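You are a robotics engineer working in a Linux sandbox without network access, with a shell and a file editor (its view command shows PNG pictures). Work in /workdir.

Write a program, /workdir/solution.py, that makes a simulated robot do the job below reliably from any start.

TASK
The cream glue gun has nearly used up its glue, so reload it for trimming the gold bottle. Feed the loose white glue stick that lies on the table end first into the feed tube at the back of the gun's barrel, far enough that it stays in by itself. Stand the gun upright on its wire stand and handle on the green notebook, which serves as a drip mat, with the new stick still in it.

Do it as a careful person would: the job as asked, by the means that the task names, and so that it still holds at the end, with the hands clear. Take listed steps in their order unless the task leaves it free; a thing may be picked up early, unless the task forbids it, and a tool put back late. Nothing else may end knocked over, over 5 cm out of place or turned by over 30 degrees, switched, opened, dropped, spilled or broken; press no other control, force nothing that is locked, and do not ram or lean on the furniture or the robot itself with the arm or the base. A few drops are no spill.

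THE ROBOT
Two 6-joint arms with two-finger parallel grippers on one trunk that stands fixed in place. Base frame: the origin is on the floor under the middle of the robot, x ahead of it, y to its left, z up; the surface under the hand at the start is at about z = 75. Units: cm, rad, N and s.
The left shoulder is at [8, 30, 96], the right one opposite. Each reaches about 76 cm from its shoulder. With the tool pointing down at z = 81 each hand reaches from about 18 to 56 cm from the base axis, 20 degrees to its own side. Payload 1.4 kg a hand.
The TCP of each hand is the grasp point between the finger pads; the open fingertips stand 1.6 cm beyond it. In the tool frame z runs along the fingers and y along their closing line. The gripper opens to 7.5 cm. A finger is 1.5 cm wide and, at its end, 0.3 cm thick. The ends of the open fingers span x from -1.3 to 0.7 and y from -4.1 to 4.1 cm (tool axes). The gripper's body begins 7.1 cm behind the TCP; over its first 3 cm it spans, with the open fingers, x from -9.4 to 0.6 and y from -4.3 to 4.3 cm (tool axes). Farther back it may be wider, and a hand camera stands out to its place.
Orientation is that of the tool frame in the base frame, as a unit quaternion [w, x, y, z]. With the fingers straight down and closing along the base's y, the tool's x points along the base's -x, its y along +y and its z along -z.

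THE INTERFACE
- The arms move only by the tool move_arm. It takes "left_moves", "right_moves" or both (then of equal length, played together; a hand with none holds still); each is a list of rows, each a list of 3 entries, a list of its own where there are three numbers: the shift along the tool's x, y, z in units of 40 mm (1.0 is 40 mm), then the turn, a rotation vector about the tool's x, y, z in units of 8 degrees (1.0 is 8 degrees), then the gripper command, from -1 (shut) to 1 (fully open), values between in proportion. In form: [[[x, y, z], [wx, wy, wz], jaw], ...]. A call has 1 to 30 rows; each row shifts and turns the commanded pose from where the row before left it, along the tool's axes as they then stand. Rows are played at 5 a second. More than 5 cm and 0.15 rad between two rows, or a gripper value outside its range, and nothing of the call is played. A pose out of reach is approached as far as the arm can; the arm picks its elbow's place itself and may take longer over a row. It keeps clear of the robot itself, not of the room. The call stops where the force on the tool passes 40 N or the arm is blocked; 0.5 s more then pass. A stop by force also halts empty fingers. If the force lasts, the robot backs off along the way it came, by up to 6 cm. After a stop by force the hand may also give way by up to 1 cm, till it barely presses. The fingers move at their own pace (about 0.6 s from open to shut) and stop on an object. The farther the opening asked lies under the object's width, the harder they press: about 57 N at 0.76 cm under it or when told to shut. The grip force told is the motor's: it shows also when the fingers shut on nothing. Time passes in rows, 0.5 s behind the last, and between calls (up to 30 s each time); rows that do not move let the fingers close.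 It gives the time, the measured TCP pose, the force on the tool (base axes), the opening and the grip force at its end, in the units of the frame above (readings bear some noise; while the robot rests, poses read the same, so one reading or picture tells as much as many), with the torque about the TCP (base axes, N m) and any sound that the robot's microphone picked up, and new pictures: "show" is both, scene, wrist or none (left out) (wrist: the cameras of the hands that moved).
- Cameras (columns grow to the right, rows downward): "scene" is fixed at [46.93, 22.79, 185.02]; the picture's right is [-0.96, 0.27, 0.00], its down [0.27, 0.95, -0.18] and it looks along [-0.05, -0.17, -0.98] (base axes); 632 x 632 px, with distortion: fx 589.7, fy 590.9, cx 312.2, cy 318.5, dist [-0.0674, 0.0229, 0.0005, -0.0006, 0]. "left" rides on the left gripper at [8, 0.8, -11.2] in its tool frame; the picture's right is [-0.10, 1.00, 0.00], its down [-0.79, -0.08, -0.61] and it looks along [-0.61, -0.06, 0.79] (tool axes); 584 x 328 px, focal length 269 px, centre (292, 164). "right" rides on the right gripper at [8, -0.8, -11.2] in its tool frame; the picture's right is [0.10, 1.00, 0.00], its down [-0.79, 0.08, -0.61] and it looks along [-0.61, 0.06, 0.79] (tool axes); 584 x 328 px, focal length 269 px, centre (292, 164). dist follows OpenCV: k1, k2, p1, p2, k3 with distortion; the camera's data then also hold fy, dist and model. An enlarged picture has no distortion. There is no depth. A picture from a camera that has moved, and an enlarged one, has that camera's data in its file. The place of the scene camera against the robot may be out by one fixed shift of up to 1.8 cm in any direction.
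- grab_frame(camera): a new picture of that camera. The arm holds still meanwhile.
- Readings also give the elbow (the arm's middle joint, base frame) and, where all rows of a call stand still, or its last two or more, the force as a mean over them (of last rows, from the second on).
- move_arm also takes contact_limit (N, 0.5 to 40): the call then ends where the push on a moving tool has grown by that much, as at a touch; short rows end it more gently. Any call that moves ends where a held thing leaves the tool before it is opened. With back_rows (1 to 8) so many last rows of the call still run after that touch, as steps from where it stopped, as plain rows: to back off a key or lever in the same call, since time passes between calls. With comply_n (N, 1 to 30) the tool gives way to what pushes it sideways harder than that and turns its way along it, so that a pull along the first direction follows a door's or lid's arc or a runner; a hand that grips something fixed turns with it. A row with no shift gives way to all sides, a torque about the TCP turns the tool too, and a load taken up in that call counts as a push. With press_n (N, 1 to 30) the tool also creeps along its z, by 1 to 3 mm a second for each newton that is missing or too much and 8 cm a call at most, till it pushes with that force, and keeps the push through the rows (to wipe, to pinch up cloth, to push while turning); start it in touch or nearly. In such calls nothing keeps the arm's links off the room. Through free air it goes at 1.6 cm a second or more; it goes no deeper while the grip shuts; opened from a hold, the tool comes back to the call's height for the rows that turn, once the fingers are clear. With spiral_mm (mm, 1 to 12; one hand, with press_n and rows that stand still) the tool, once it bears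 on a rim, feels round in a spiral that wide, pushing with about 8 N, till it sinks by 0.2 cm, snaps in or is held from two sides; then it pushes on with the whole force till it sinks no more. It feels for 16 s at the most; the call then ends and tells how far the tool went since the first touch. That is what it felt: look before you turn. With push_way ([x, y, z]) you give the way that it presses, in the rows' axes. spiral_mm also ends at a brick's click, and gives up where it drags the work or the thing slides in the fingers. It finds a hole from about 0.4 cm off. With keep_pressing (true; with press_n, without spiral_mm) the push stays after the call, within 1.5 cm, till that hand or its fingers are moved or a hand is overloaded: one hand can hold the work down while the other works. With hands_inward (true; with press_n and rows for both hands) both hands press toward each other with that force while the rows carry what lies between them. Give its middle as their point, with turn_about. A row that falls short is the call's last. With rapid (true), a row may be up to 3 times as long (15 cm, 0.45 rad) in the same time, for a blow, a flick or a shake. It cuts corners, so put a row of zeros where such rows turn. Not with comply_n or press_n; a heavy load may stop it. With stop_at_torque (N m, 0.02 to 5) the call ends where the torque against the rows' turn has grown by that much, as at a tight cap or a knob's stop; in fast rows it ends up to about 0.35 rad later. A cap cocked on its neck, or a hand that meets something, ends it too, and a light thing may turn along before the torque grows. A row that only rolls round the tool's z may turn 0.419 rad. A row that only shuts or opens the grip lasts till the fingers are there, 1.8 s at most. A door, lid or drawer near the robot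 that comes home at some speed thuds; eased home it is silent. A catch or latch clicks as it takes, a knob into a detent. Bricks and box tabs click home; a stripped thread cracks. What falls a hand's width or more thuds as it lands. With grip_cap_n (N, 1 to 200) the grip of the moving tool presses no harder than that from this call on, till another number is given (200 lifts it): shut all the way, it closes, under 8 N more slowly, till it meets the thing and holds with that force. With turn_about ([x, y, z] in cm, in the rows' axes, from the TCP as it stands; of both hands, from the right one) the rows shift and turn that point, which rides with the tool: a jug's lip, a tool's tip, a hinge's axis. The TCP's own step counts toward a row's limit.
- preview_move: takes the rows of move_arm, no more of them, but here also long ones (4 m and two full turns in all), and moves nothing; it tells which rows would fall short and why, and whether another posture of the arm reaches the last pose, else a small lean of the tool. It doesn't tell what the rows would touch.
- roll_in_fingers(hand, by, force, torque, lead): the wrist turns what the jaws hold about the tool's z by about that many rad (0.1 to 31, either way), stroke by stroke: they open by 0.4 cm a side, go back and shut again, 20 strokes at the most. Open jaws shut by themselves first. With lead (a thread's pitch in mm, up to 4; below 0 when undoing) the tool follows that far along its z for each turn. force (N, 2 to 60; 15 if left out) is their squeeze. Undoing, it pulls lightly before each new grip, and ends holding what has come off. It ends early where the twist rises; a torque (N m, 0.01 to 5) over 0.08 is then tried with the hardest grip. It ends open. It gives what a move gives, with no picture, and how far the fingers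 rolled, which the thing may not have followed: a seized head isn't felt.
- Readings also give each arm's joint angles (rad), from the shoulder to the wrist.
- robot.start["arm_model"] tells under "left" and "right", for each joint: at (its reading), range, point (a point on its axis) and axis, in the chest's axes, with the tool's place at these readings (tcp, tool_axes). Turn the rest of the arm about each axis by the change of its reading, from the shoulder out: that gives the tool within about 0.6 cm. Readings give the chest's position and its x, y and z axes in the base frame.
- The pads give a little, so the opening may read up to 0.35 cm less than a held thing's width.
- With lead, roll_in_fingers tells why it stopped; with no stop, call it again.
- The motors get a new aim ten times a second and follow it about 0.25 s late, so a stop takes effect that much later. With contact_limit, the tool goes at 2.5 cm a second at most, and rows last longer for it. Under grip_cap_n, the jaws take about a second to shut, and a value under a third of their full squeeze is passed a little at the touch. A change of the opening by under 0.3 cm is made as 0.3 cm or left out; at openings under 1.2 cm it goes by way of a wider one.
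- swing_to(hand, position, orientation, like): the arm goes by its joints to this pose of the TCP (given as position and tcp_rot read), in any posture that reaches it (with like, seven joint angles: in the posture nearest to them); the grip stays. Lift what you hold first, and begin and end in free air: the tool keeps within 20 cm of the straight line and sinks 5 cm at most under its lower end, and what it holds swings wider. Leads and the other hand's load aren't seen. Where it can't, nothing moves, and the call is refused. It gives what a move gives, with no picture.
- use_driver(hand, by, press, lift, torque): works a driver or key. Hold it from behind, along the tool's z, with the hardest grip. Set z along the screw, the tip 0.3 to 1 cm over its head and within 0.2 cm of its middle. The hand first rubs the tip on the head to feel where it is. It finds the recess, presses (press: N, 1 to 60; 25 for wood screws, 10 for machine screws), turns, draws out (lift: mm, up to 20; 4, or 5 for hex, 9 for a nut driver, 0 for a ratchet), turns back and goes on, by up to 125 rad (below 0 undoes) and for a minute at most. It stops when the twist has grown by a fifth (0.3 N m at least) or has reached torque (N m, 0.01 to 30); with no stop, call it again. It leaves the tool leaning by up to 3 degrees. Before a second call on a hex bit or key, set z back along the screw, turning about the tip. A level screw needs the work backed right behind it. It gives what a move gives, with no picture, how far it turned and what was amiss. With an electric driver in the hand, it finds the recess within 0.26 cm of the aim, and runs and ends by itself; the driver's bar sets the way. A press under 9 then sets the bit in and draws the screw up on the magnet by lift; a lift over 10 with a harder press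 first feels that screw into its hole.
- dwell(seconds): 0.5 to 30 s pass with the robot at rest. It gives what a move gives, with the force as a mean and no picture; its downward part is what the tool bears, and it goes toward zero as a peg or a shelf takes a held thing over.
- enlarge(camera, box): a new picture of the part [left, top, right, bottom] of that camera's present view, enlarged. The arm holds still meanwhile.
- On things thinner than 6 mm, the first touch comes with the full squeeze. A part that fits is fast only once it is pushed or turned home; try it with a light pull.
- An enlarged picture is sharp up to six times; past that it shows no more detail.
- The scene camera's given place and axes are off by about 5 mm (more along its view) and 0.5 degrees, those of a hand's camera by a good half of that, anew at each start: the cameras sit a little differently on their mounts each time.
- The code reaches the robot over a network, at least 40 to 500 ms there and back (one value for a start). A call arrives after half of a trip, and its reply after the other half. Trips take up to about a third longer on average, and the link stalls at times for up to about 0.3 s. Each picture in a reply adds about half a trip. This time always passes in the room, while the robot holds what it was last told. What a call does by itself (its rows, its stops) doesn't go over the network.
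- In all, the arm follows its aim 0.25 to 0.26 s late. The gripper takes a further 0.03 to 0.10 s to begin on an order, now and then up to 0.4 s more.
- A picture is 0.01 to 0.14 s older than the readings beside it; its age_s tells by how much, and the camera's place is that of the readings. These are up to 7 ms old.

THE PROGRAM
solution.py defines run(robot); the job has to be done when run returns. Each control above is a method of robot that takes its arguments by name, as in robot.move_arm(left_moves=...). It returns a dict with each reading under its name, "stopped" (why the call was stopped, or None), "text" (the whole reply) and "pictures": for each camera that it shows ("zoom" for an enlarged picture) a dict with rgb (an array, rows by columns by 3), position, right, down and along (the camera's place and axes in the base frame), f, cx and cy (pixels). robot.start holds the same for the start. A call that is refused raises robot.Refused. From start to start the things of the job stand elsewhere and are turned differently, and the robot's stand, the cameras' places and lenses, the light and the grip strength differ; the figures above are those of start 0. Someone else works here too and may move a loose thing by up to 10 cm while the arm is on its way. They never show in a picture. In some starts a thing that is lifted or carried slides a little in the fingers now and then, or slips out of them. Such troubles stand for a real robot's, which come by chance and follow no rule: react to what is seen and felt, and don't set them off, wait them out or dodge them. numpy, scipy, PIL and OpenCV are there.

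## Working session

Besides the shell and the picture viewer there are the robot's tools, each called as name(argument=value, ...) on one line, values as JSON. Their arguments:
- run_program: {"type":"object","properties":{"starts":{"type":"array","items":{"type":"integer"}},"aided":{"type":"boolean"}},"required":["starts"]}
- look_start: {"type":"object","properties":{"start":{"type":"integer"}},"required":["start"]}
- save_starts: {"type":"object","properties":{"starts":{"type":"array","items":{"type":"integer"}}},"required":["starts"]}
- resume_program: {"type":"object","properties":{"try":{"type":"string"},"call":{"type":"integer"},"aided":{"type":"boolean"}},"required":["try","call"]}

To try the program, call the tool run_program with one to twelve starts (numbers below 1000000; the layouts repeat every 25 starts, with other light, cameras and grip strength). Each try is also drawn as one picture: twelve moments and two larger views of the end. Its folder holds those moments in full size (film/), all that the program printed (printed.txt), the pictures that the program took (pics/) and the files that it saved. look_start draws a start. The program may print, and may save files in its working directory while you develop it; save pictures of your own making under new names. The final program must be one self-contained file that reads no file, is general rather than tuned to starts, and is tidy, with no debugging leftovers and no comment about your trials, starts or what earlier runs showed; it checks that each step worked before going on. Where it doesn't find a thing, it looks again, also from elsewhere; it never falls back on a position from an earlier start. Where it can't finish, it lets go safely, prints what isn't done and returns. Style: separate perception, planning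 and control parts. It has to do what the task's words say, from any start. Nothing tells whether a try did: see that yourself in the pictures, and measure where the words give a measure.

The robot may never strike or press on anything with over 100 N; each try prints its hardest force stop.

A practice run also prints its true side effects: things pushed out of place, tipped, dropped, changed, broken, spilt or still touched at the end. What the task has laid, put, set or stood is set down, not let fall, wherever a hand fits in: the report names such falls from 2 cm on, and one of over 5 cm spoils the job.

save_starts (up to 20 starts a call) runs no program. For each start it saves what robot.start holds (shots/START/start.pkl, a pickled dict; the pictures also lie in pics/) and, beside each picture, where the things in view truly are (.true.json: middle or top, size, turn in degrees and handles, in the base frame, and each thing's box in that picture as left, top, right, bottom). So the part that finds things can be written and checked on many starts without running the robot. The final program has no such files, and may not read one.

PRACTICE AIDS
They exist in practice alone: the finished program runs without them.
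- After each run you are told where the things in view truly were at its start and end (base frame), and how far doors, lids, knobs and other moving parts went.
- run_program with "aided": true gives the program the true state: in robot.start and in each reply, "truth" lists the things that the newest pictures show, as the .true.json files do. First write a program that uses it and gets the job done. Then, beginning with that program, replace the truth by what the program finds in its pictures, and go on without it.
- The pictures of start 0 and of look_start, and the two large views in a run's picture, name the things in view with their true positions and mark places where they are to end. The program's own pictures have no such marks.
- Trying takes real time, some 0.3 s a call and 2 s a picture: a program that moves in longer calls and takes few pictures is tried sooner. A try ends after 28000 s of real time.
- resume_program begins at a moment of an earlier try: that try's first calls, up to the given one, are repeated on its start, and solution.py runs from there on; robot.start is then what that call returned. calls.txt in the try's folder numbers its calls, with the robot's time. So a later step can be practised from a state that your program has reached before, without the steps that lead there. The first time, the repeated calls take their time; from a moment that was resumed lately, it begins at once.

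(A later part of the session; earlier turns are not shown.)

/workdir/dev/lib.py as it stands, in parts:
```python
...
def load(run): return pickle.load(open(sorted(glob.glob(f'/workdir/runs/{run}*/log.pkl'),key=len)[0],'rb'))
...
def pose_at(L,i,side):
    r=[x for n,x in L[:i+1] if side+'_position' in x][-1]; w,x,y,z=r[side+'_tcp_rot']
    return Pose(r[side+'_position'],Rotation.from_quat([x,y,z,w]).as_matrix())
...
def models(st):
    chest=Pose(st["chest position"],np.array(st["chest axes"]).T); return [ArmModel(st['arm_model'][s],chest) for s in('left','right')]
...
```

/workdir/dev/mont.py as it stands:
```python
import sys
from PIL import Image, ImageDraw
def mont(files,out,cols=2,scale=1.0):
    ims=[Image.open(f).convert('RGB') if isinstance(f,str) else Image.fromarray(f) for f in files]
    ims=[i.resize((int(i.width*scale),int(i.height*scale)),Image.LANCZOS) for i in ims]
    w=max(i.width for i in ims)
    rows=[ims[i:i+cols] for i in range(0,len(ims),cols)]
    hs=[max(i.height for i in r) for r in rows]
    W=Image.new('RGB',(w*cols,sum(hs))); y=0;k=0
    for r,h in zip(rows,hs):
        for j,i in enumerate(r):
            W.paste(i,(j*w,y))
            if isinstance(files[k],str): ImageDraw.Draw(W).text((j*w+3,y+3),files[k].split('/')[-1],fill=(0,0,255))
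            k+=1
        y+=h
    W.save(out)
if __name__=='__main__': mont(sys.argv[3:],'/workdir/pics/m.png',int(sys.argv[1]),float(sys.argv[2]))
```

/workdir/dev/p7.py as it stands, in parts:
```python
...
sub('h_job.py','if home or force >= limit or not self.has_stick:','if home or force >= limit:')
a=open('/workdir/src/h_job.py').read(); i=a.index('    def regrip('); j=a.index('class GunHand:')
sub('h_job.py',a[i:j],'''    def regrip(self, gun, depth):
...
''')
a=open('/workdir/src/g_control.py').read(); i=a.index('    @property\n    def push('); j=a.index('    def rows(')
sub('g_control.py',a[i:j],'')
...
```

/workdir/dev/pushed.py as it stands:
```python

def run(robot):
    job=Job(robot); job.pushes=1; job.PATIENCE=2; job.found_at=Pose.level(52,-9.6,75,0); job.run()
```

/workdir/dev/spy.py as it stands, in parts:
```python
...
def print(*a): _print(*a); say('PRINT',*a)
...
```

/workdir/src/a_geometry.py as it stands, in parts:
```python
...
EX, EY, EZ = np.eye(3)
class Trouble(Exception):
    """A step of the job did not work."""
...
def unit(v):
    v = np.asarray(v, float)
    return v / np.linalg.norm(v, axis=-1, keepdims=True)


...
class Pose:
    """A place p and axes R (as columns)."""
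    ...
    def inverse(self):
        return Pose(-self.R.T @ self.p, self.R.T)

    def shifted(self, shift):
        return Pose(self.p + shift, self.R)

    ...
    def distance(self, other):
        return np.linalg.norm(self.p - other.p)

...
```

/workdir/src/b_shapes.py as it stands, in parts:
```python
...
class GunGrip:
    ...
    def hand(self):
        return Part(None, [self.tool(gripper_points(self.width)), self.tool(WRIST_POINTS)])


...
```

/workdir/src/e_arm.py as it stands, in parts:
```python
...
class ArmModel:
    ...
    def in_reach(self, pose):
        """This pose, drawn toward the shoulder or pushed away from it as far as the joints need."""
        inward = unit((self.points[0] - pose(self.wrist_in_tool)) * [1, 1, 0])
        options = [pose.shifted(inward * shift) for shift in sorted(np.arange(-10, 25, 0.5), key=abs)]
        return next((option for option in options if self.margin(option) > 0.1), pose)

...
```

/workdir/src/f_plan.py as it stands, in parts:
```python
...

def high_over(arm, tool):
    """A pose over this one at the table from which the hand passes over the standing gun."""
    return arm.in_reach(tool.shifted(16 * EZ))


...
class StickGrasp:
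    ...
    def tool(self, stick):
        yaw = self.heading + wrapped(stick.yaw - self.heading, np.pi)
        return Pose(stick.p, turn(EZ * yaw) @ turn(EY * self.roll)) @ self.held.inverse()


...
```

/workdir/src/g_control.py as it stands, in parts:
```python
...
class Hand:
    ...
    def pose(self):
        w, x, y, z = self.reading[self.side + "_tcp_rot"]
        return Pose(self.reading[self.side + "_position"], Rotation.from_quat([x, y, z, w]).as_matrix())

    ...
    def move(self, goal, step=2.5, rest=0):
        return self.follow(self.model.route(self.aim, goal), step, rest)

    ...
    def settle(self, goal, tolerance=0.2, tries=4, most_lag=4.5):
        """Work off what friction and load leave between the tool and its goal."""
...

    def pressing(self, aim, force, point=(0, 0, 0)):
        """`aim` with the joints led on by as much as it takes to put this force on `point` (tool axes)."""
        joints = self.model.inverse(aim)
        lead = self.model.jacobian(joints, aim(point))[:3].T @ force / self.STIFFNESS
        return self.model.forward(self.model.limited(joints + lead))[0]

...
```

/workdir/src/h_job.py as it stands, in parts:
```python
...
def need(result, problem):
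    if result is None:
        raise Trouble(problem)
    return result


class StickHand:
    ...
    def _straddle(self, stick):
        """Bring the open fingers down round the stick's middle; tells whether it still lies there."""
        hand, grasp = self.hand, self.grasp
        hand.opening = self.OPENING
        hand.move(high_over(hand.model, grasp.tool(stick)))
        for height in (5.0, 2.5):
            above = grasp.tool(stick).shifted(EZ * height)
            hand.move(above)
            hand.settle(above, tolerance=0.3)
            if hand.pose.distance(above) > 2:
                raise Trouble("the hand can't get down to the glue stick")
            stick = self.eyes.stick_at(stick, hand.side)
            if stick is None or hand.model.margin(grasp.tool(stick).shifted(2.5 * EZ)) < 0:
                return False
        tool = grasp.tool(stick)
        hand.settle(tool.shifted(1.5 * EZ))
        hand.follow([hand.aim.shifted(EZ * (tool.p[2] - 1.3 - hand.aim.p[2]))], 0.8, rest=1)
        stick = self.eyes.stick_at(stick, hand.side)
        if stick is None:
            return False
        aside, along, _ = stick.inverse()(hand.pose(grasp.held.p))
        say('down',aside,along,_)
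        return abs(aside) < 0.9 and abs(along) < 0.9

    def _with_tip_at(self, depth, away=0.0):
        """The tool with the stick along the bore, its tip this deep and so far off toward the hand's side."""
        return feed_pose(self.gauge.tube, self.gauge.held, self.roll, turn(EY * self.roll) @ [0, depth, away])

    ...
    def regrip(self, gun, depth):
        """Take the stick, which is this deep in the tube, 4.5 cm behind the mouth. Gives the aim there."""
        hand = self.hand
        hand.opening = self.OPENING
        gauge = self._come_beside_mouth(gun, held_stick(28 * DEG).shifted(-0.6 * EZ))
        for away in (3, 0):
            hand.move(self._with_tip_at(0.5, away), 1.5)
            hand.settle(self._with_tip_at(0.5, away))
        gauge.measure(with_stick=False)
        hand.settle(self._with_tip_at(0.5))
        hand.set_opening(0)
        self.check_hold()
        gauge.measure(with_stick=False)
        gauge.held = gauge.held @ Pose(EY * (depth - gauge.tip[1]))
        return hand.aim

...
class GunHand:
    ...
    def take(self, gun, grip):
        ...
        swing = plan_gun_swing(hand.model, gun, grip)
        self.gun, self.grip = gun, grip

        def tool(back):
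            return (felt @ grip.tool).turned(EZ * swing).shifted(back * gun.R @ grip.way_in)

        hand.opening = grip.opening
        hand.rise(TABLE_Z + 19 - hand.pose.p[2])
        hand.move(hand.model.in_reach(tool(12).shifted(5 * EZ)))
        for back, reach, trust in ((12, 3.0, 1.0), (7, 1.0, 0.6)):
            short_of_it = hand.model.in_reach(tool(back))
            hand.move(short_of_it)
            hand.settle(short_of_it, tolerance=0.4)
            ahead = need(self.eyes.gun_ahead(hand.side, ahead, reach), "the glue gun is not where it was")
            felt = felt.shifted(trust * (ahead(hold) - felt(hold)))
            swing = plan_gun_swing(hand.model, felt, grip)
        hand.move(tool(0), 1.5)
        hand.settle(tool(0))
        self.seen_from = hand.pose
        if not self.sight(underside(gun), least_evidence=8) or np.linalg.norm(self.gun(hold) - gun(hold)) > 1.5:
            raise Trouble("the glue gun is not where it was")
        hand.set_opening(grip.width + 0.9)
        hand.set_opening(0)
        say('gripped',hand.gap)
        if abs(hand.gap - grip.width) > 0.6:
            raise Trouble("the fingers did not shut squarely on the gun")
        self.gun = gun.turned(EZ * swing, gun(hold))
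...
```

View /workdir/pics/m.png

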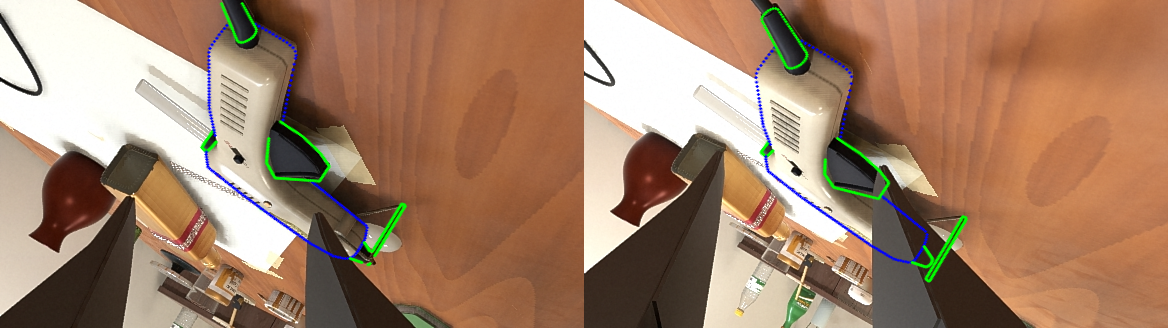

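resume_program(try="054_start428", call=127, aided=true)

```text
start 428: the program ran to its end; ended at 321 s after 95 calls; force stops 0; side effects: none; picture: runs/055_start428/film.png
truly, at the start (base frame, cm): glue stick middle [45.0, -27.0, 75.5], turned 0.0 degrees; glue gun feed tube top [52.0, -6.2, 84.9], turned 0.0 degrees; glue gun middle [52.0, -7.3, 81.4], turned -90.0 degrees; notebook middle [47.3, 25.0, 75.6], turned -122.0 degrees; heat switch middle [50.3, -9.5, 82.0], slid to 0.0 (shut 0.0, open 0.6); wooden gift tag middle [59.5, -39.0, 75.1], turned -78.0 degrees; glue gun trigger middle [52.0, -8.4, 79.4], slid to -0.0 (shut 0.0, open 1.4); red satin ribbon middle [65.0, -26.6, 75.2], its own corners [[53.4, -25.2, 75.0], [53.7, -28.9, 75.0], [76.4, -27.5, 75.7], [76.4, -24.2, 75.1]], 100% lying open; gold rhinestone strip middle [66.4, -20.9, 75.1], its own corners [[55.1, -21.8, 75.1], [55.3, -23.2, 75.1], [77.9, -20.7, 75.1], [77.7, -19.2, 75.1]], 100% lying open; box lid middle [62.5, -51.0, 80.2], turned -84.0 degrees; gift box middle [62.5, -51.0, 77.6], turned -84.0 degrees; wire stand middle [52.0, -0.8, 76.0], turned to -0.0 degrees (shut 0.0, open 62.0); gold rosette middle [72.5, -31.0, 75.4], turned -80.0 degrees; silver rhinestone strip middle [65.2, 8.0, 75.1], its own corners [[54.6, 11.7, 75.1], [54.2, 10.2, 75.1], [76.1, 5.1, 75.1], [76.5, 6.6, 75.1]], 100% lying open; silver rosette middle [75.0, -35.5, 75.4], turned -60.0 degrees; glue stick cup middle [61.5, -63.5, 78.0], turned -90.0 degrees
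truly, at the end (base frame, cm): glue stick middle [45.3, -16.2, 87.5], turned 128.0 degrees; glue gun feed tube top [41.2, -14.7, 84.9], turned 70.0 degrees; glue gun middle [42.2, -15.1, 81.4], turned -20.0 degrees; notebook middle [47.3, 25.0, 75.6], turned -122.0 degrees; glue gun trigger middle [43.3, -15.5, 79.4], slid to -0.0 (shut 0.0, open 1.4); box lid middle [62.5, -51.0, 80.2], turned -84.0 degrees; wooden gift tag middle [59.5, -39.0, 75.1], turned -78.0 degrees; gift box middle [62.5, -51.0, 77.6], turned -84.0 degrees; wire stand middle [36.2, -12.8, 76.0], turned to -0.0 degrees (shut 0.0, open 62.0); glue stick cup middle [61.5, -63.5, 78.0], turned -90.0 degrees
truly, parts that move: heat switch slides from 0 (shut) to 6 (open) mm: 0 at the start, 0 to 0 on the way, 0 at the end; glue gun trigger slides from 0 (shut) to 14 (open) mm: -0 at the start, -0 to -0 on the way, -0 at the end; wire stand turns from 0 (shut) to 62 (open) degrees: -0 at the start, -0 to 0.4 on the way, -0 at the end
Trouble: the fingers did not shut squarely on the gun.
Trouble: the fingers did not shut squarely on the gun.
Not done: the gun was not seen to stand on the notebook.
```

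```bash
cd /workdir; export OMP_NUM_THREADS=1; head -24 runs/055_start428/log.txt | cut -c1-170; cd dev; cat > t59.py <<'E'
from lib import *
L=load('055'); l,r=models(L[0][1])
for i in range(9,33):
    rep=L[i][1]
    if '_aim_left' not in rep or i in (15,16,20,21,25,26): continue
    p=pose_at(L,i,'left'); a=Pose(*rep['_aim_left'])
    print(i,np.delete(rep['left_joint angles'],2),'aim',l.inverse(a),p.p,a.p-p.p,rep['left_finger_gap'])
E
python3 t59.py
```

```text
[5] gun_at 0.8 0.77 [ 42.13 -15.5   81.4 ] 69.99 0.45 ([42.2, -15.1, 81.4], 70.0, 0)
[6] stick_depth 1.0 3.95 3.92
[8] final -32.9 -31.39
[10] TEXT left hand out of reach, approached as far as the arm can: row 1 (row 1: the arm would meet the robot's body; short by 1.0 cm and 0.0 rad)
[11] SWING [ 0.   -0.01  0.   -0.03  0.08  0.    0.02] [-0.    0.35 -0.95]
[12] TEXT left hand out of reach, approached as far as the arm can: row 3 (row 3: the arm would meet the robot's body; short by 0.6 cm and 0.0 rad)
[13] SWING [0. 0. 0. 0. 0. 0. 0.] [ 0.12 -0.15  0.41]
[14] TEXT left hand out of reach, approached as far as the arm can: row 1 (row 1: the arm would meet the robot's body; short by 0.7 cm and 0.0 rad)
[15] SWING [0. 0. 0. 0. 0. 0. 0.] [ 0.11 -0.14  0.37]
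[16] TEXT left hand out of reach, approached as far as the arm can: row 1 (row 1: the arm would meet the robot's body; short by 0.7 cm and 0.0 rad)
[17] SWING [0. 0. 0. 0. 0. 0. 0.] [ 0.1  -0.12  0.34]
[18] TEXT left hand out of reach, approached as far as the arm can: row 1 (row 1: the arm would meet the robot's body; short by 0.7 cm and 0.0 rad)
[19] SWING [0. 0. 0. 0. 0. 0. 0.] [ 0.1  -0.09  0.26]
[20] gun_ahead 0.48 [-1.27  0.34  0.9 ] [-0.98  0.51  2.77]
[21] TEXT left hand out of reach, approached as far as the arm can: row 2 (row 2: the arm would meet the robot's body; short by 0.4 cm and 0.0 rad)
[21] REFUSED swing_to it found no way there; nothing moved
[22] TEXT left hand out of reach, approached as far as the arm can: row 1 (row 1: the arm would meet the robot's body; short by 0.9 cm and 0.0 rad)
[22] REFUSED swing_to it found no way there; nothing moved
[23] TEXT left hand out of reach, approached as far as the arm can: row 1 (row 1: the arm would meet the robot's body; short by 1.0 cm and 0.0 rad)
[23] REFUSED swing_to it found no way there; nothing moved
[24] TEXT left hand out of reach, approached as far as the arm can: row 1 (row 1: the arm would meet the robot's body; short by 1.0 cm and 0.0 rad)
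[24] REFUSED swing_to it found no way there; nothing moved
[25] TEXT left hand out of reach, approached as far as the arm can: row 1 (row 1: the arm would meet the robot's body; short by 0.9 cm and 0.0 rad)
[25] REFUSED swing_to it found no way there; nothing moved
9 [ 1.28  0.31  2.09 -0.17  2.39  0.51] aim [ 1.29  0.32  2.05 -0.13  2.39  0.53] [28.79 -9.9  91.67] [-0.05 -0.68  0.33] 7.51
11 [ 1.29  0.33  2.07 -0.14  2.39  0.53] aim [ 1.29  0.32  2.05 -0.13  2.39  0.53] [ 28.74 -10.23  91.05] [ 0.   -0.35  0.95] 7.51
13 [ 1.29  0.35  2.07 -0.21  2.39  0.53] aim [ 1.29  0.36  2.08 -0.21  2.39  0.53] [ 28.87 -10.9   90.78] [-0.12  0.15 -0.41] 7.51
17 [ 1.29  0.35  2.08 -0.21  2.39  0.53] aim [ 1.29  0.36  2.08 -0.21  2.39  0.53] [ 28.85 -10.87  90.71] [-0.1   0.12 -0.34] 7.51
19 [ 1.29  0.36  2.08 -0.21  2.39  0.53] aim [ 1.29  0.36  2.08 -0.21  2.39  0.53] [ 28.85 -10.84  90.63] [-0.1   0.09 -0.26] 7.51
22 [ 1.29  0.36  2.08 -0.21  2.39  0.53] aim [ 1.29  0.37  2.07 -0.22  2.39  0.53] [ 28.93 -10.79  90.38] [ 0.12 -0.17 -0.3 ] 7.51
23 [ 1.29  0.36  2.08 -0.21  2.39  0.53] aim [ 1.29  0.37  2.07 -0.22  2.39  0.53] [ 28.94 -10.79  90.37] [ 0.11 -0.17 -0.29] 7.51
24 [ 1.29  0.36  2.08 -0.21  2.39  0.53] aim [ 1.29  0.37  2.07 -0.22  2.39  0.53] [ 28.94 -10.8   90.37] [ 0.11 -0.16 -0.29] 7.51
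27 [ 1.29  0.36  2.08 -0.21  2.39  0.53] aim [ 1.29  0.37  2.07 -0.22  2.39  0.53] [ 28.94 -10.8   90.37] [ 0.11 -0.16 -0.29] 7.51
28 [ 1.29  0.36  2.08 -0.21  2.39  0.53] aim [ 1.29  0.37  2.07 -0.22  2.39  0.53] [ 28.94 -10.8   90.37] [ 0.11 -0.16 -0.29] 7.51
29 [ 1.29  0.36  2.08 -0.21  2.39  0.53] aim [ 1.29  0.37  2.07 -0.22  2.39  0.53] [ 28.94 -10.81  90.37] [ 0.11 -0.15 -0.29] 7.51
30 [ 1.29  0.36  2.08 -0.21  2.39  0.53] aim [ 1.29  0.37  2.07 -0.22  2.39  0.53] [ 28.94 -10.81  90.36] [ 0.11 -0.15 -0.28] 7.51
31 [ 1.29  0.36  2.08 -0.21  2.39  0.53] aim [ 1.29  0.37  2.07 -0.22  2.39  0.53] [ 28.94 -10.81  90.36] [ 0.11 -0.15 -0.28] 7.51
```

```bash
cd /workdir; export OMP_NUM_THREADS=1; python3 - <<'E'
def sub(f,a,b):
    s=open(f).read(); assert s.count(a)==1,(f,a,s.count(a)); open(f,'w').write(s.replace(a,b))
sub('src/e_arm.py','''        """This pose, drawn toward the shoulder or pushed away from it as far as the joints need."""
        inward = unit((self.points[0] - pose(self.wrist_in_tool)) * [1, 1, 0])
        options = [pose.shifted(inward * shift) for shift in sorted(np.arange(-10, 25, 0.5), key=abs)]
''','''        """This pose, shifted toward the shoulder, away from it or off the shelf as far as the arm needs."""
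        inward = unit((self.points[0] - pose(self.wrist_in_tool)) * [1, 1, 0])
        shifts = [*np.outer(np.arange(-10, 25, 0.5), inward), *np.outer(np.arange(0.75, 6, 0.5), EX)]
        options = [pose.shifted(shift) for shift in sorted(shifts, key=np.linalg.norm)]
''')
sub('src/g_control.py','''    def pressing(self, aim''','''    def go_to(self, goal, step=2.5, tolerance=0.2):
        """Move and settle, and make sure that the tool has got there."""
        self.move(goal, step)
        self.settle(goal, tolerance)
        if self.pose.distance(goal) > 3:
            raise Trouble(f"the {self.side} hand can't get to where it is needed")

    def pressing(self, aim''')
sub('src/h_job.py','''            above = grasp.tool(stick).shifted(EZ * height)
            hand.move(above)
            hand.settle(above, tolerance=0.3)
            if hand.pose.distance(above) > 2:
                raise Trouble("the hand can't get down to the glue stick")
''','''            hand.go_to(grasp.tool(stick).shifted(EZ * height), tolerance=0.3)
''')
sub('src/h_job.py','''            hand.move(self._with_tip_at(0.5, away), 1.5)
            hand.settle(self._with_tip_at(0.5, away))
''','''            hand.go_to(self._with_tip_at(0.5, away), 1.5)
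''')
sub('src/h_job.py','''        hand.move(tool(0), 1.5)
        hand.settle(tool(0))
''','''        hand.go_to(tool(0), 1.5)
''')
sub('src/h_job.py','''        hand.move(hand.model.in_reach(tool(12).shifted(5 * EZ)))
''','''        hand.move(high_over(hand.model, hand.model.in_reach(tool(12)), 5))
''')
sub('src/f_plan.py','''def high_over(arm, tool):
    """A pose over this one at the table from which the hand passes over the standing gun."""
    return arm.in_reach(tool.shifted(16 * EZ))''','''def high_over(arm, tool, height=16):
    """A pose about so high over this one; by default enough for a hand at the table to pass over the gun."""
    return arm.in_reach(tool.shifted(height * EZ))''')
E
sed -i 's/job.PATIENCE=2; //' dev/pushed.py; sh dev/mk.sh dev/pushed.py
```

```text
(no output)
```

resume_program(try="054_start428", call=127, aided=true)

```text
start 428: the program ran to its end; ended at 361 s after 100 calls; force stops 0; side effects: none; picture: runs/056_start428/film.png
truly, at the start (base frame, cm): glue stick middle [45.0, -27.0, 75.5], turned 0.0 degrees; glue gun feed tube top [52.0, -6.2, 84.9], turned 0.0 degrees; glue gun middle [52.0, -7.3, 81.4], turned -90.0 degrees; notebook middle [47.3, 25.0, 75.6], turned -122.0 degrees; heat switch middle [50.3, -9.5, 82.0], slid to 0.0 (shut 0.0, open 0.6); wooden gift tag middle [59.5, -39.0, 75.1], turned -78.0 degrees; glue gun trigger middle [52.0, -8.4, 79.4], slid to -0.0 (shut 0.0, open 1.4); red satin ribbon middle [65.0, -26.6, 75.2], its own corners [[53.4, -25.2, 75.0], [53.7, -28.9, 75.0], [76.4, -27.5, 75.7], [76.4, -24.2, 75.1]], 100% lying open; gold rhinestone strip middle [66.4, -20.9, 75.1], its own corners [[55.1, -21.8, 75.1], [55.3, -23.2, 75.1], [77.9, -20.7, 75.1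], [77.7, -19.2, 75.1]], 100% lying open; box lid middle [62.5, -51.0, 80.2], turned -84.0 degrees; gift box middle [62.5, -51.0, 77.6], turned -84.0 degrees; wire stand middle [52.0, -0.8, 76.0], turned to -0.0 degrees (shut 0.0, open 62.0); gold rosette middle [72.5, -31.0, 75.4], turned -80.0 degrees; silver rhinestone strip middle [65.2, 8.0, 75.1], its own corners [[54.6, 11.7, 75.1], [54.2, 10.2, 75.1], [76.1, 5.1, 75.1], [76.5, 6.6, 75.1]], 100% lying open; silver rosette middle [75.0, -35.5, 75.4], turned -60.0 degrees; glue stick cup middle [61.5, -63.5, 78.0], turned -90.0 degrees
truly, at the end (base frame, cm): glue stick middle [49.3, 20.9, 88.7], turned 87.0 degrees; glue gun feed tube top [47.2, 24.8, 86.2], turned 29.0 degrees; glue gun middle [47.8, 23.9, 82.7], turned -61.0 degrees; notebook middle [47.3, 25.0, 75.6], turned -122.0 degrees; wire stand middle [44.6, 29.5, 77.3], turned to -0.0 degrees (shut 0.0, open 62.0); heat switch middle [47.4, 21.1, 83.3], slid to 0.0 (shut 0.0, open 0.6); glue gun trigger middle [48.3, 22.8, 80.7], slid to -0.0 (shut 0.0, open 1.4); box lid middle [62.5, -51.0, 80.2], turned -84.0 degrees; wooden gift tag middle [59.5, -39.0, 75.1], turned -78.0 degrees; gift box middle [62.5, -51.0, 77.6], turned -84.0 degrees; glue stick cup middle [61.5, -63.5, 78.0], turned -90.0 degrees
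truly, parts that move: heat switch slides from 0 (shut) to 6 (open) mm: 0 at the start, 0 to 0 on the way, 0 at the end; glue gun trigger slides from 0 (shut) to 14 (open) mm: -0 at the start, -0 to -0 on the way, -0 at the end; wire stand turns from 0 (shut) to 62 (open) degrees: -0 at the start, -0 to 0.2 on the way, -0 at the end
Trouble: the glue gun has slipped out of the fingers.
Trouble: the glue gun has slipped out of the fingers.
Done: the stick is 3.9 cm deep in the gun, which stands on the notebook.
```

```bash
cd /workdir; export OMP_NUM_THREADS=1; cp -r src bak/src_056; grep -h "PRINT\|TEXT\|SWING\|REFUSED\|lifted\|gripped\|STOPPED" runs/056_start428/log.txt | cut -c1-150; python3 dev/topview.py 054 all 424 425 426 427 428 429 430 431 432 433 434 435
```

```text
[20] gripped 3.54
[23] STOPPED stopped in row 5 (left hand): the held thing left the tool; the commanded pose is now the measured one
[23] lifted 3.54 0.0 ([41.7, -12.7, 81.4], 56.0, 0)
[23] PRINT Trouble: the glue gun has slipped out of the fingers.
[44] gripped 3.54
[47] lifted 3.54 3.54 ([40.8, -11.3, 86.6], 55.0, 6)
[48] STOPPED stopped in row 5 (left hand): the held thing left the tool; the commanded pose is now the measured one
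[48] TEXT heard: thud
[48] PRINT Trouble: the glue gun has slipped out of the fingers.
[70] gripped 3.54
[73] lifted 3.54 3.54 ([46.0, -4.8, 87.1], 29.0, 4)
[100] PRINT Done: the stick is 3.9 cm deep in the gun, which stands on the notebook.
424 /135_scene.png 117
425 /164_scene.png 139
426 /203_scene.png 174
427 /131_scene.png 114
428 /493_scene.png 399
429 /144_scene.png 124
430 /173_scene.png 147
431 /137_scene.png 117
432 /124_scene.png 109
433 /144_scene.png 124
434 /153_scene.png 129
435 /146_scene.png 123
```

View /workdir/pics/all.png

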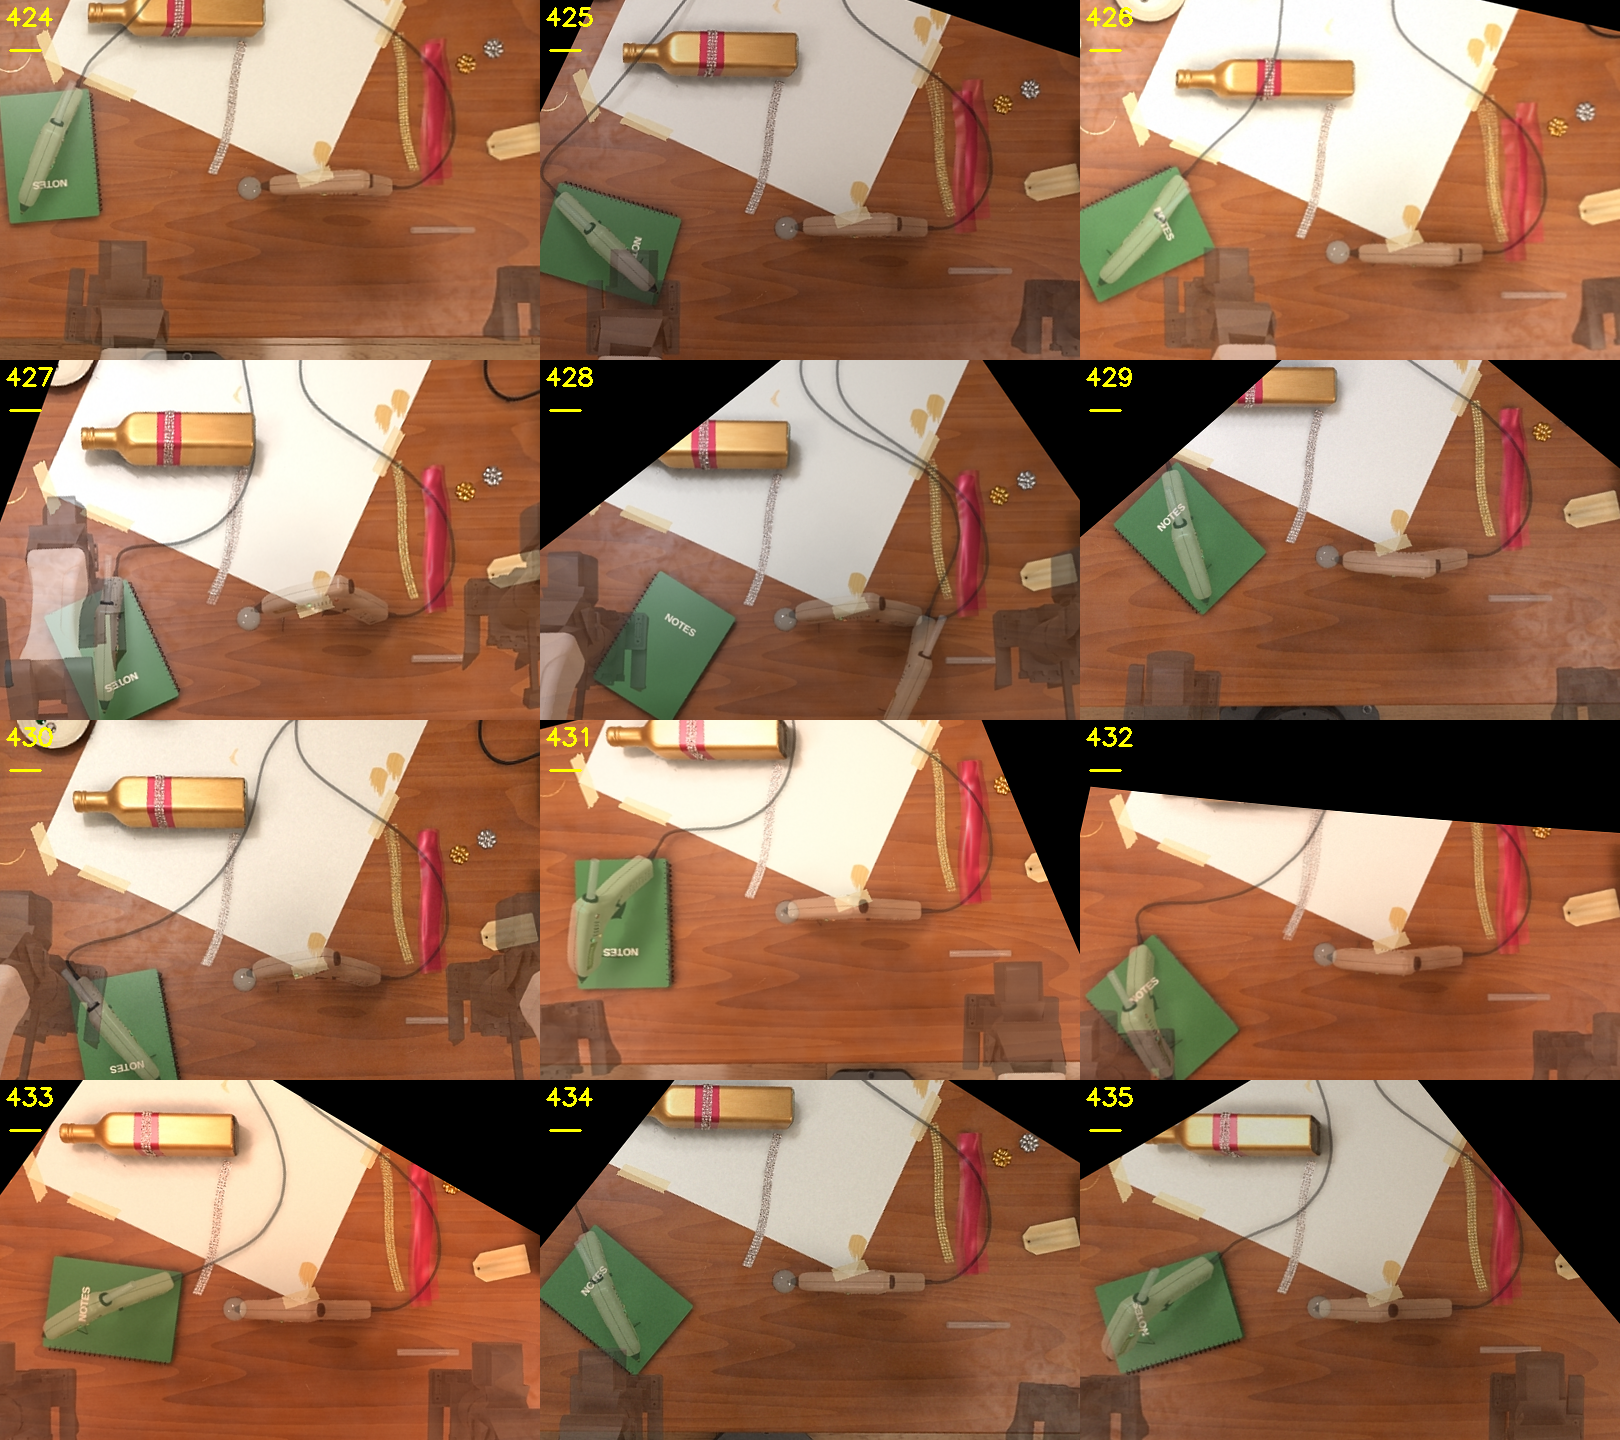

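```bash
cd /workdir && ls && ls src dev bak | head -100 && wc -l src/*.py && cat dev/mk.sh && cat dev/final.py
```

```text
bak
dev
ds.pkl
ds2.pkl
pics
runs
shots
solution.py
src
start0
bak:
solution_022.py
solution_029.py
solution_037.py
solution_054.py
src_016
src_018
src_021
src_029
src_034
src_035
src_036
src_049
src_053
src_054
src_056

dev:
base.py
body.py
books.pkl
cord.pkl
de.py
de2.py
de3.py
de4.py
de5.py
depth.pkl
ds.py
ds2.py
e1.py
e12.py
e13.py
e2.py
e3.py
e4.py
e5.py
e6.py
e7.py
e8.py
e9.py
ev.py
faults.py
final.py
firstlast.py
g1.pkl
g1.py
g2.py
g3.py
g4.py
g5.py
g6.py
g7.py
g8.py
gauge.pkl
ge.py
hg.py
kin.py
letgo.py
lib.py
mk.sh
mkds.py
mont.py
none.py
p1.py
p10.py
p2.py
p3.py
p4.py
p5.py
p6.py
p7.py
p8.py
p9.py
plan1.py
plan2.py
probe.py
probe2.py
pushed.py
r1.py
rg.py
seq.py
spy.py
sub.py
sv.py
t1.py
t10.py
t11.py
t12.py
t13.py
t14.py
t15.py
t16.py
t17.py
t18.py
t19.py
t2.py
t20.py
t3.py
t30.py
  111 src/a_geometry.py
  148 src/b_shapes.py
  253 src/c_track.py
  242 src/d1_find.py
  170 src/d2_feed.py
   94 src/e_arm.py
  196 src/f_plan.py
  197 src/g_control.py
  569 src/h_job.py
 1980 total
#!/bin/bash
cd /workdir; cat src/*.py dev/spy.py "$@" > solution.py; echo "run=_wrap(run)" >> solution.py; python3 -c "import solution"
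import glob,re,ast,sys
text=''.join(open(f).read() for f in sorted(glob.glob('/workdir/src/*.py')))
text=''.join(l for l in text.splitlines(True) if not re.match(r'\s*say\(',l)).rstrip()+'\n'
assert 'say(' not in text and 'tdepth' not in text and 'gt()' not in text and 'truth' not in text
tree=ast.parse(text)
loads={n.id for n in ast.walk(tree) if isinstance(n,ast.Name) and isinstance(n.ctx,ast.Load)}
attrs={n.attr for n in ast.walk(tree) if isinstance(n,ast.Attribute) and isinstance(n.ctx,ast.Load)}
for n in ast.walk(tree):
    if isinstance(n,(ast.Import,ast.ImportFrom)):
        for a in n.names:
            if (a.asname or a.name) not in loads: print('unused import',a.name)
    if isinstance(n,(ast.FunctionDef,ast.ClassDef)) and not n.name.startswith('__') and n.name not in loads|attrs: print('unused def',n.name)
    if isinstance(n,ast.Attribute) and isinstance(n.ctx,ast.Store) and n.attr not in attrs: print('unused attr',n.attr,n.lineno)
    if isinstance(n,ast.FunctionDef):
        ld={m.id for m in ast.walk(n) if isinstance(m,ast.Name) and isinstance(m.ctx,ast.Load)}
        for m in ast.walk(n):
            if isinstance(m,ast.Name) and isinstance(m.ctx,ast.Store) and m.id not in ld and m.id!='_': print('unused local',n.name,m.id)
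        for a in n.args.args:
            if a.arg not in ld and a.arg not in('self','cls'): print('unused arg',n.name,a.arg)
for n in tree.body:
    if isinstance(n,ast.Assign):
        for m in ast.walk(n):
            if isinstance(m,ast.Name) and isinstance(m.ctx,ast.Store) and m.id not in loads: print('unused global',m.id)
import builtins
stores={n.id for n in ast.walk(tree) if isinstance(n,ast.Name) and isinstance(n.ctx,ast.Store)}|{n.name for n in ast.walk(tree) if isinstance(n,(ast.FunctionDef,ast.ClassDef,ast.ExceptHandler))}|{n.arg for n in ast.walk(tree) if isinstance(n,ast.arg)}|{a.asname or a.name for n in ast.walk(tree) if isinstance(n,(ast.Import,ast.ImportFrom)) for a in n.names}
print('undefined',loads-stores-set(dir(builtins)))
for i,l in enumerate(text.splitlines(),1):
    if len(l)>120: print('long',i,len(l))
open('/workdir/solution.py','w').write(text); print(len(text.splitlines()),'lines')
```

```bash
cd /workdir && cat dev/faults.py dev/plan2.py; diff -r src bak/src_056 && echo same
```

```text
# ---- development only: inject faults to exercise the recovery ----
BOOKS=[(54.6,34.2),(55.2,37.8),(45.8,27.0),(47.3,25.0),(65.1,27.7),(42.1,24.2),(60.3,31.1),(47.5,31.4),(56.6,24.5),(58.6,32.6),(56,29),(58.3,33.6),(49,37.8)]
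def once(cls,name,fn):
    old=getattr(cls,name)
    def new(self,*a,**k):
        setattr(cls,name,old); say('FAULT',name); return fn(self,old,*a,**k)
    setattr(cls,name,new)
def drop(hand): hand.set_opening(min(hand.gap+2.5,7.5)); hand.set_opening(0)
def f_mid(share,h):
    def fn(s,old,place):
        tool=s.tool_for(place); a=s.hand.aim
        s.hand.move(s.hand.model.in_reach(Pose([*a.p[:2],tool.p[2]+22],a.R)),2)
        s.hand.move(s.hand.model.in_reach(s.hand.aim.toward(tool.shifted(22*EZ),share)),2)
        s.hand.move(s.hand.aim.shifted((h-22)*EZ),2); drop(s.hand); s.check_hold()
    once(GunHand,'carry_to',fn)
def topple(s,way):
    s.hand.rise(8,2); s.hand.move(s.hand.aim.turned(s.gun.R[:,1]*way*0.45)); drop(s.hand); s.check_hold()
def f_topple(way): once(GunHand,'lift',lambda s,old:topple(s,way))
def f_topple_first(way): once(GunHand,'take',lambda s,old,*a:(old(s,*a),topple(s,way)))
def f_stick_way():
    def fn(s,old,*a,**k): drop(s.hand); return old(s,*a,**k)
    once(FeedGauge,'measure',fn)
def f_stick_lift(): once(StickHand,'_line_up',lambda s,old,*a:(drop(s.hand),old(s,*a))[1])
def f_stick_mouth(): once(StickHand,'_line_up',lambda s,old,*a:(old(s,*a),drop(s.hand)))
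def f_short(d):
    def fn(s,old,*a):
        s.FEED_DEPTH=d; old(s,*a); del s.FEED_DEPTH
    once(StickHand,'push',fn)
def f_book(*d):
    def fn(s,old):
        once(Eyes,'find_book',lambda e,o:o(e).shifted([*d,0])); return old(s)
    once(Job,'stand_gun',fn)
def f_gun(*d): once(Eyes,'find_gun',lambda e,o:o(e).shifted([*d,0]))
def f_slide(when,along,pitch):
    def fn(s,old,*a,**k):
        if when=='first': s.held=s.held@Pose(EY*along,turn(EX*pitch*DEG)); return old(s,*a,**k)
        old(s,*a); g=s.gauge; g.held=g.held@Pose(EY*along,turn(EX*pitch*DEG))
    once(FeedGauge,'measure',fn) if when=='first' else once(StickHand,'_line_up',fn)
def f_abort(d):
    def fn(s,old,*a):
        s.FEED_DEPTH=d; old(s,*a); del s.FEED_DEPTH; raise Trouble('injected')
    once(StickHand,'push',fn)
def run(robot):
    b=TRUTH['notebook']['centre']; k=int(np.argmin([np.hypot(b[0]-x,b[1]-y) for x,y in BOOKS]))
    _print('fault',PLAN[k]); exec(PLAN[k]); Job(robot).run()

def tip_over(s,yaw,ahead):
    s.hand.rise(4,2)
    s.hand.move(s.hand.aim.turned(EZ*yaw*DEG).shifted([ahead,0,0]),1.5)
    s.hand.move(s.hand.aim.turned(turn(EZ*yaw*DEG)@EY*0.7,s.hand.aim.p-5*EZ).shifted(-1.5*EZ),1.5)
    s.hand.set_opening(7.5); s.hand.move(s.hand.aim.shifted(-7*s.hand.aim.R[:,2]),1.5); s.hand.rise(6); s.hand.set_opening(0); s.check_hold()
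def f_tip(yaw,ahead): once(GunHand,'lift',lambda s,old:tip_over(s,yaw,ahead))
PLAN={4:'f_tip(15,0)',6:'f_tip(25,0)',9:'f_tip(20,1)',8:'f_tip(0,0)'}
same
```

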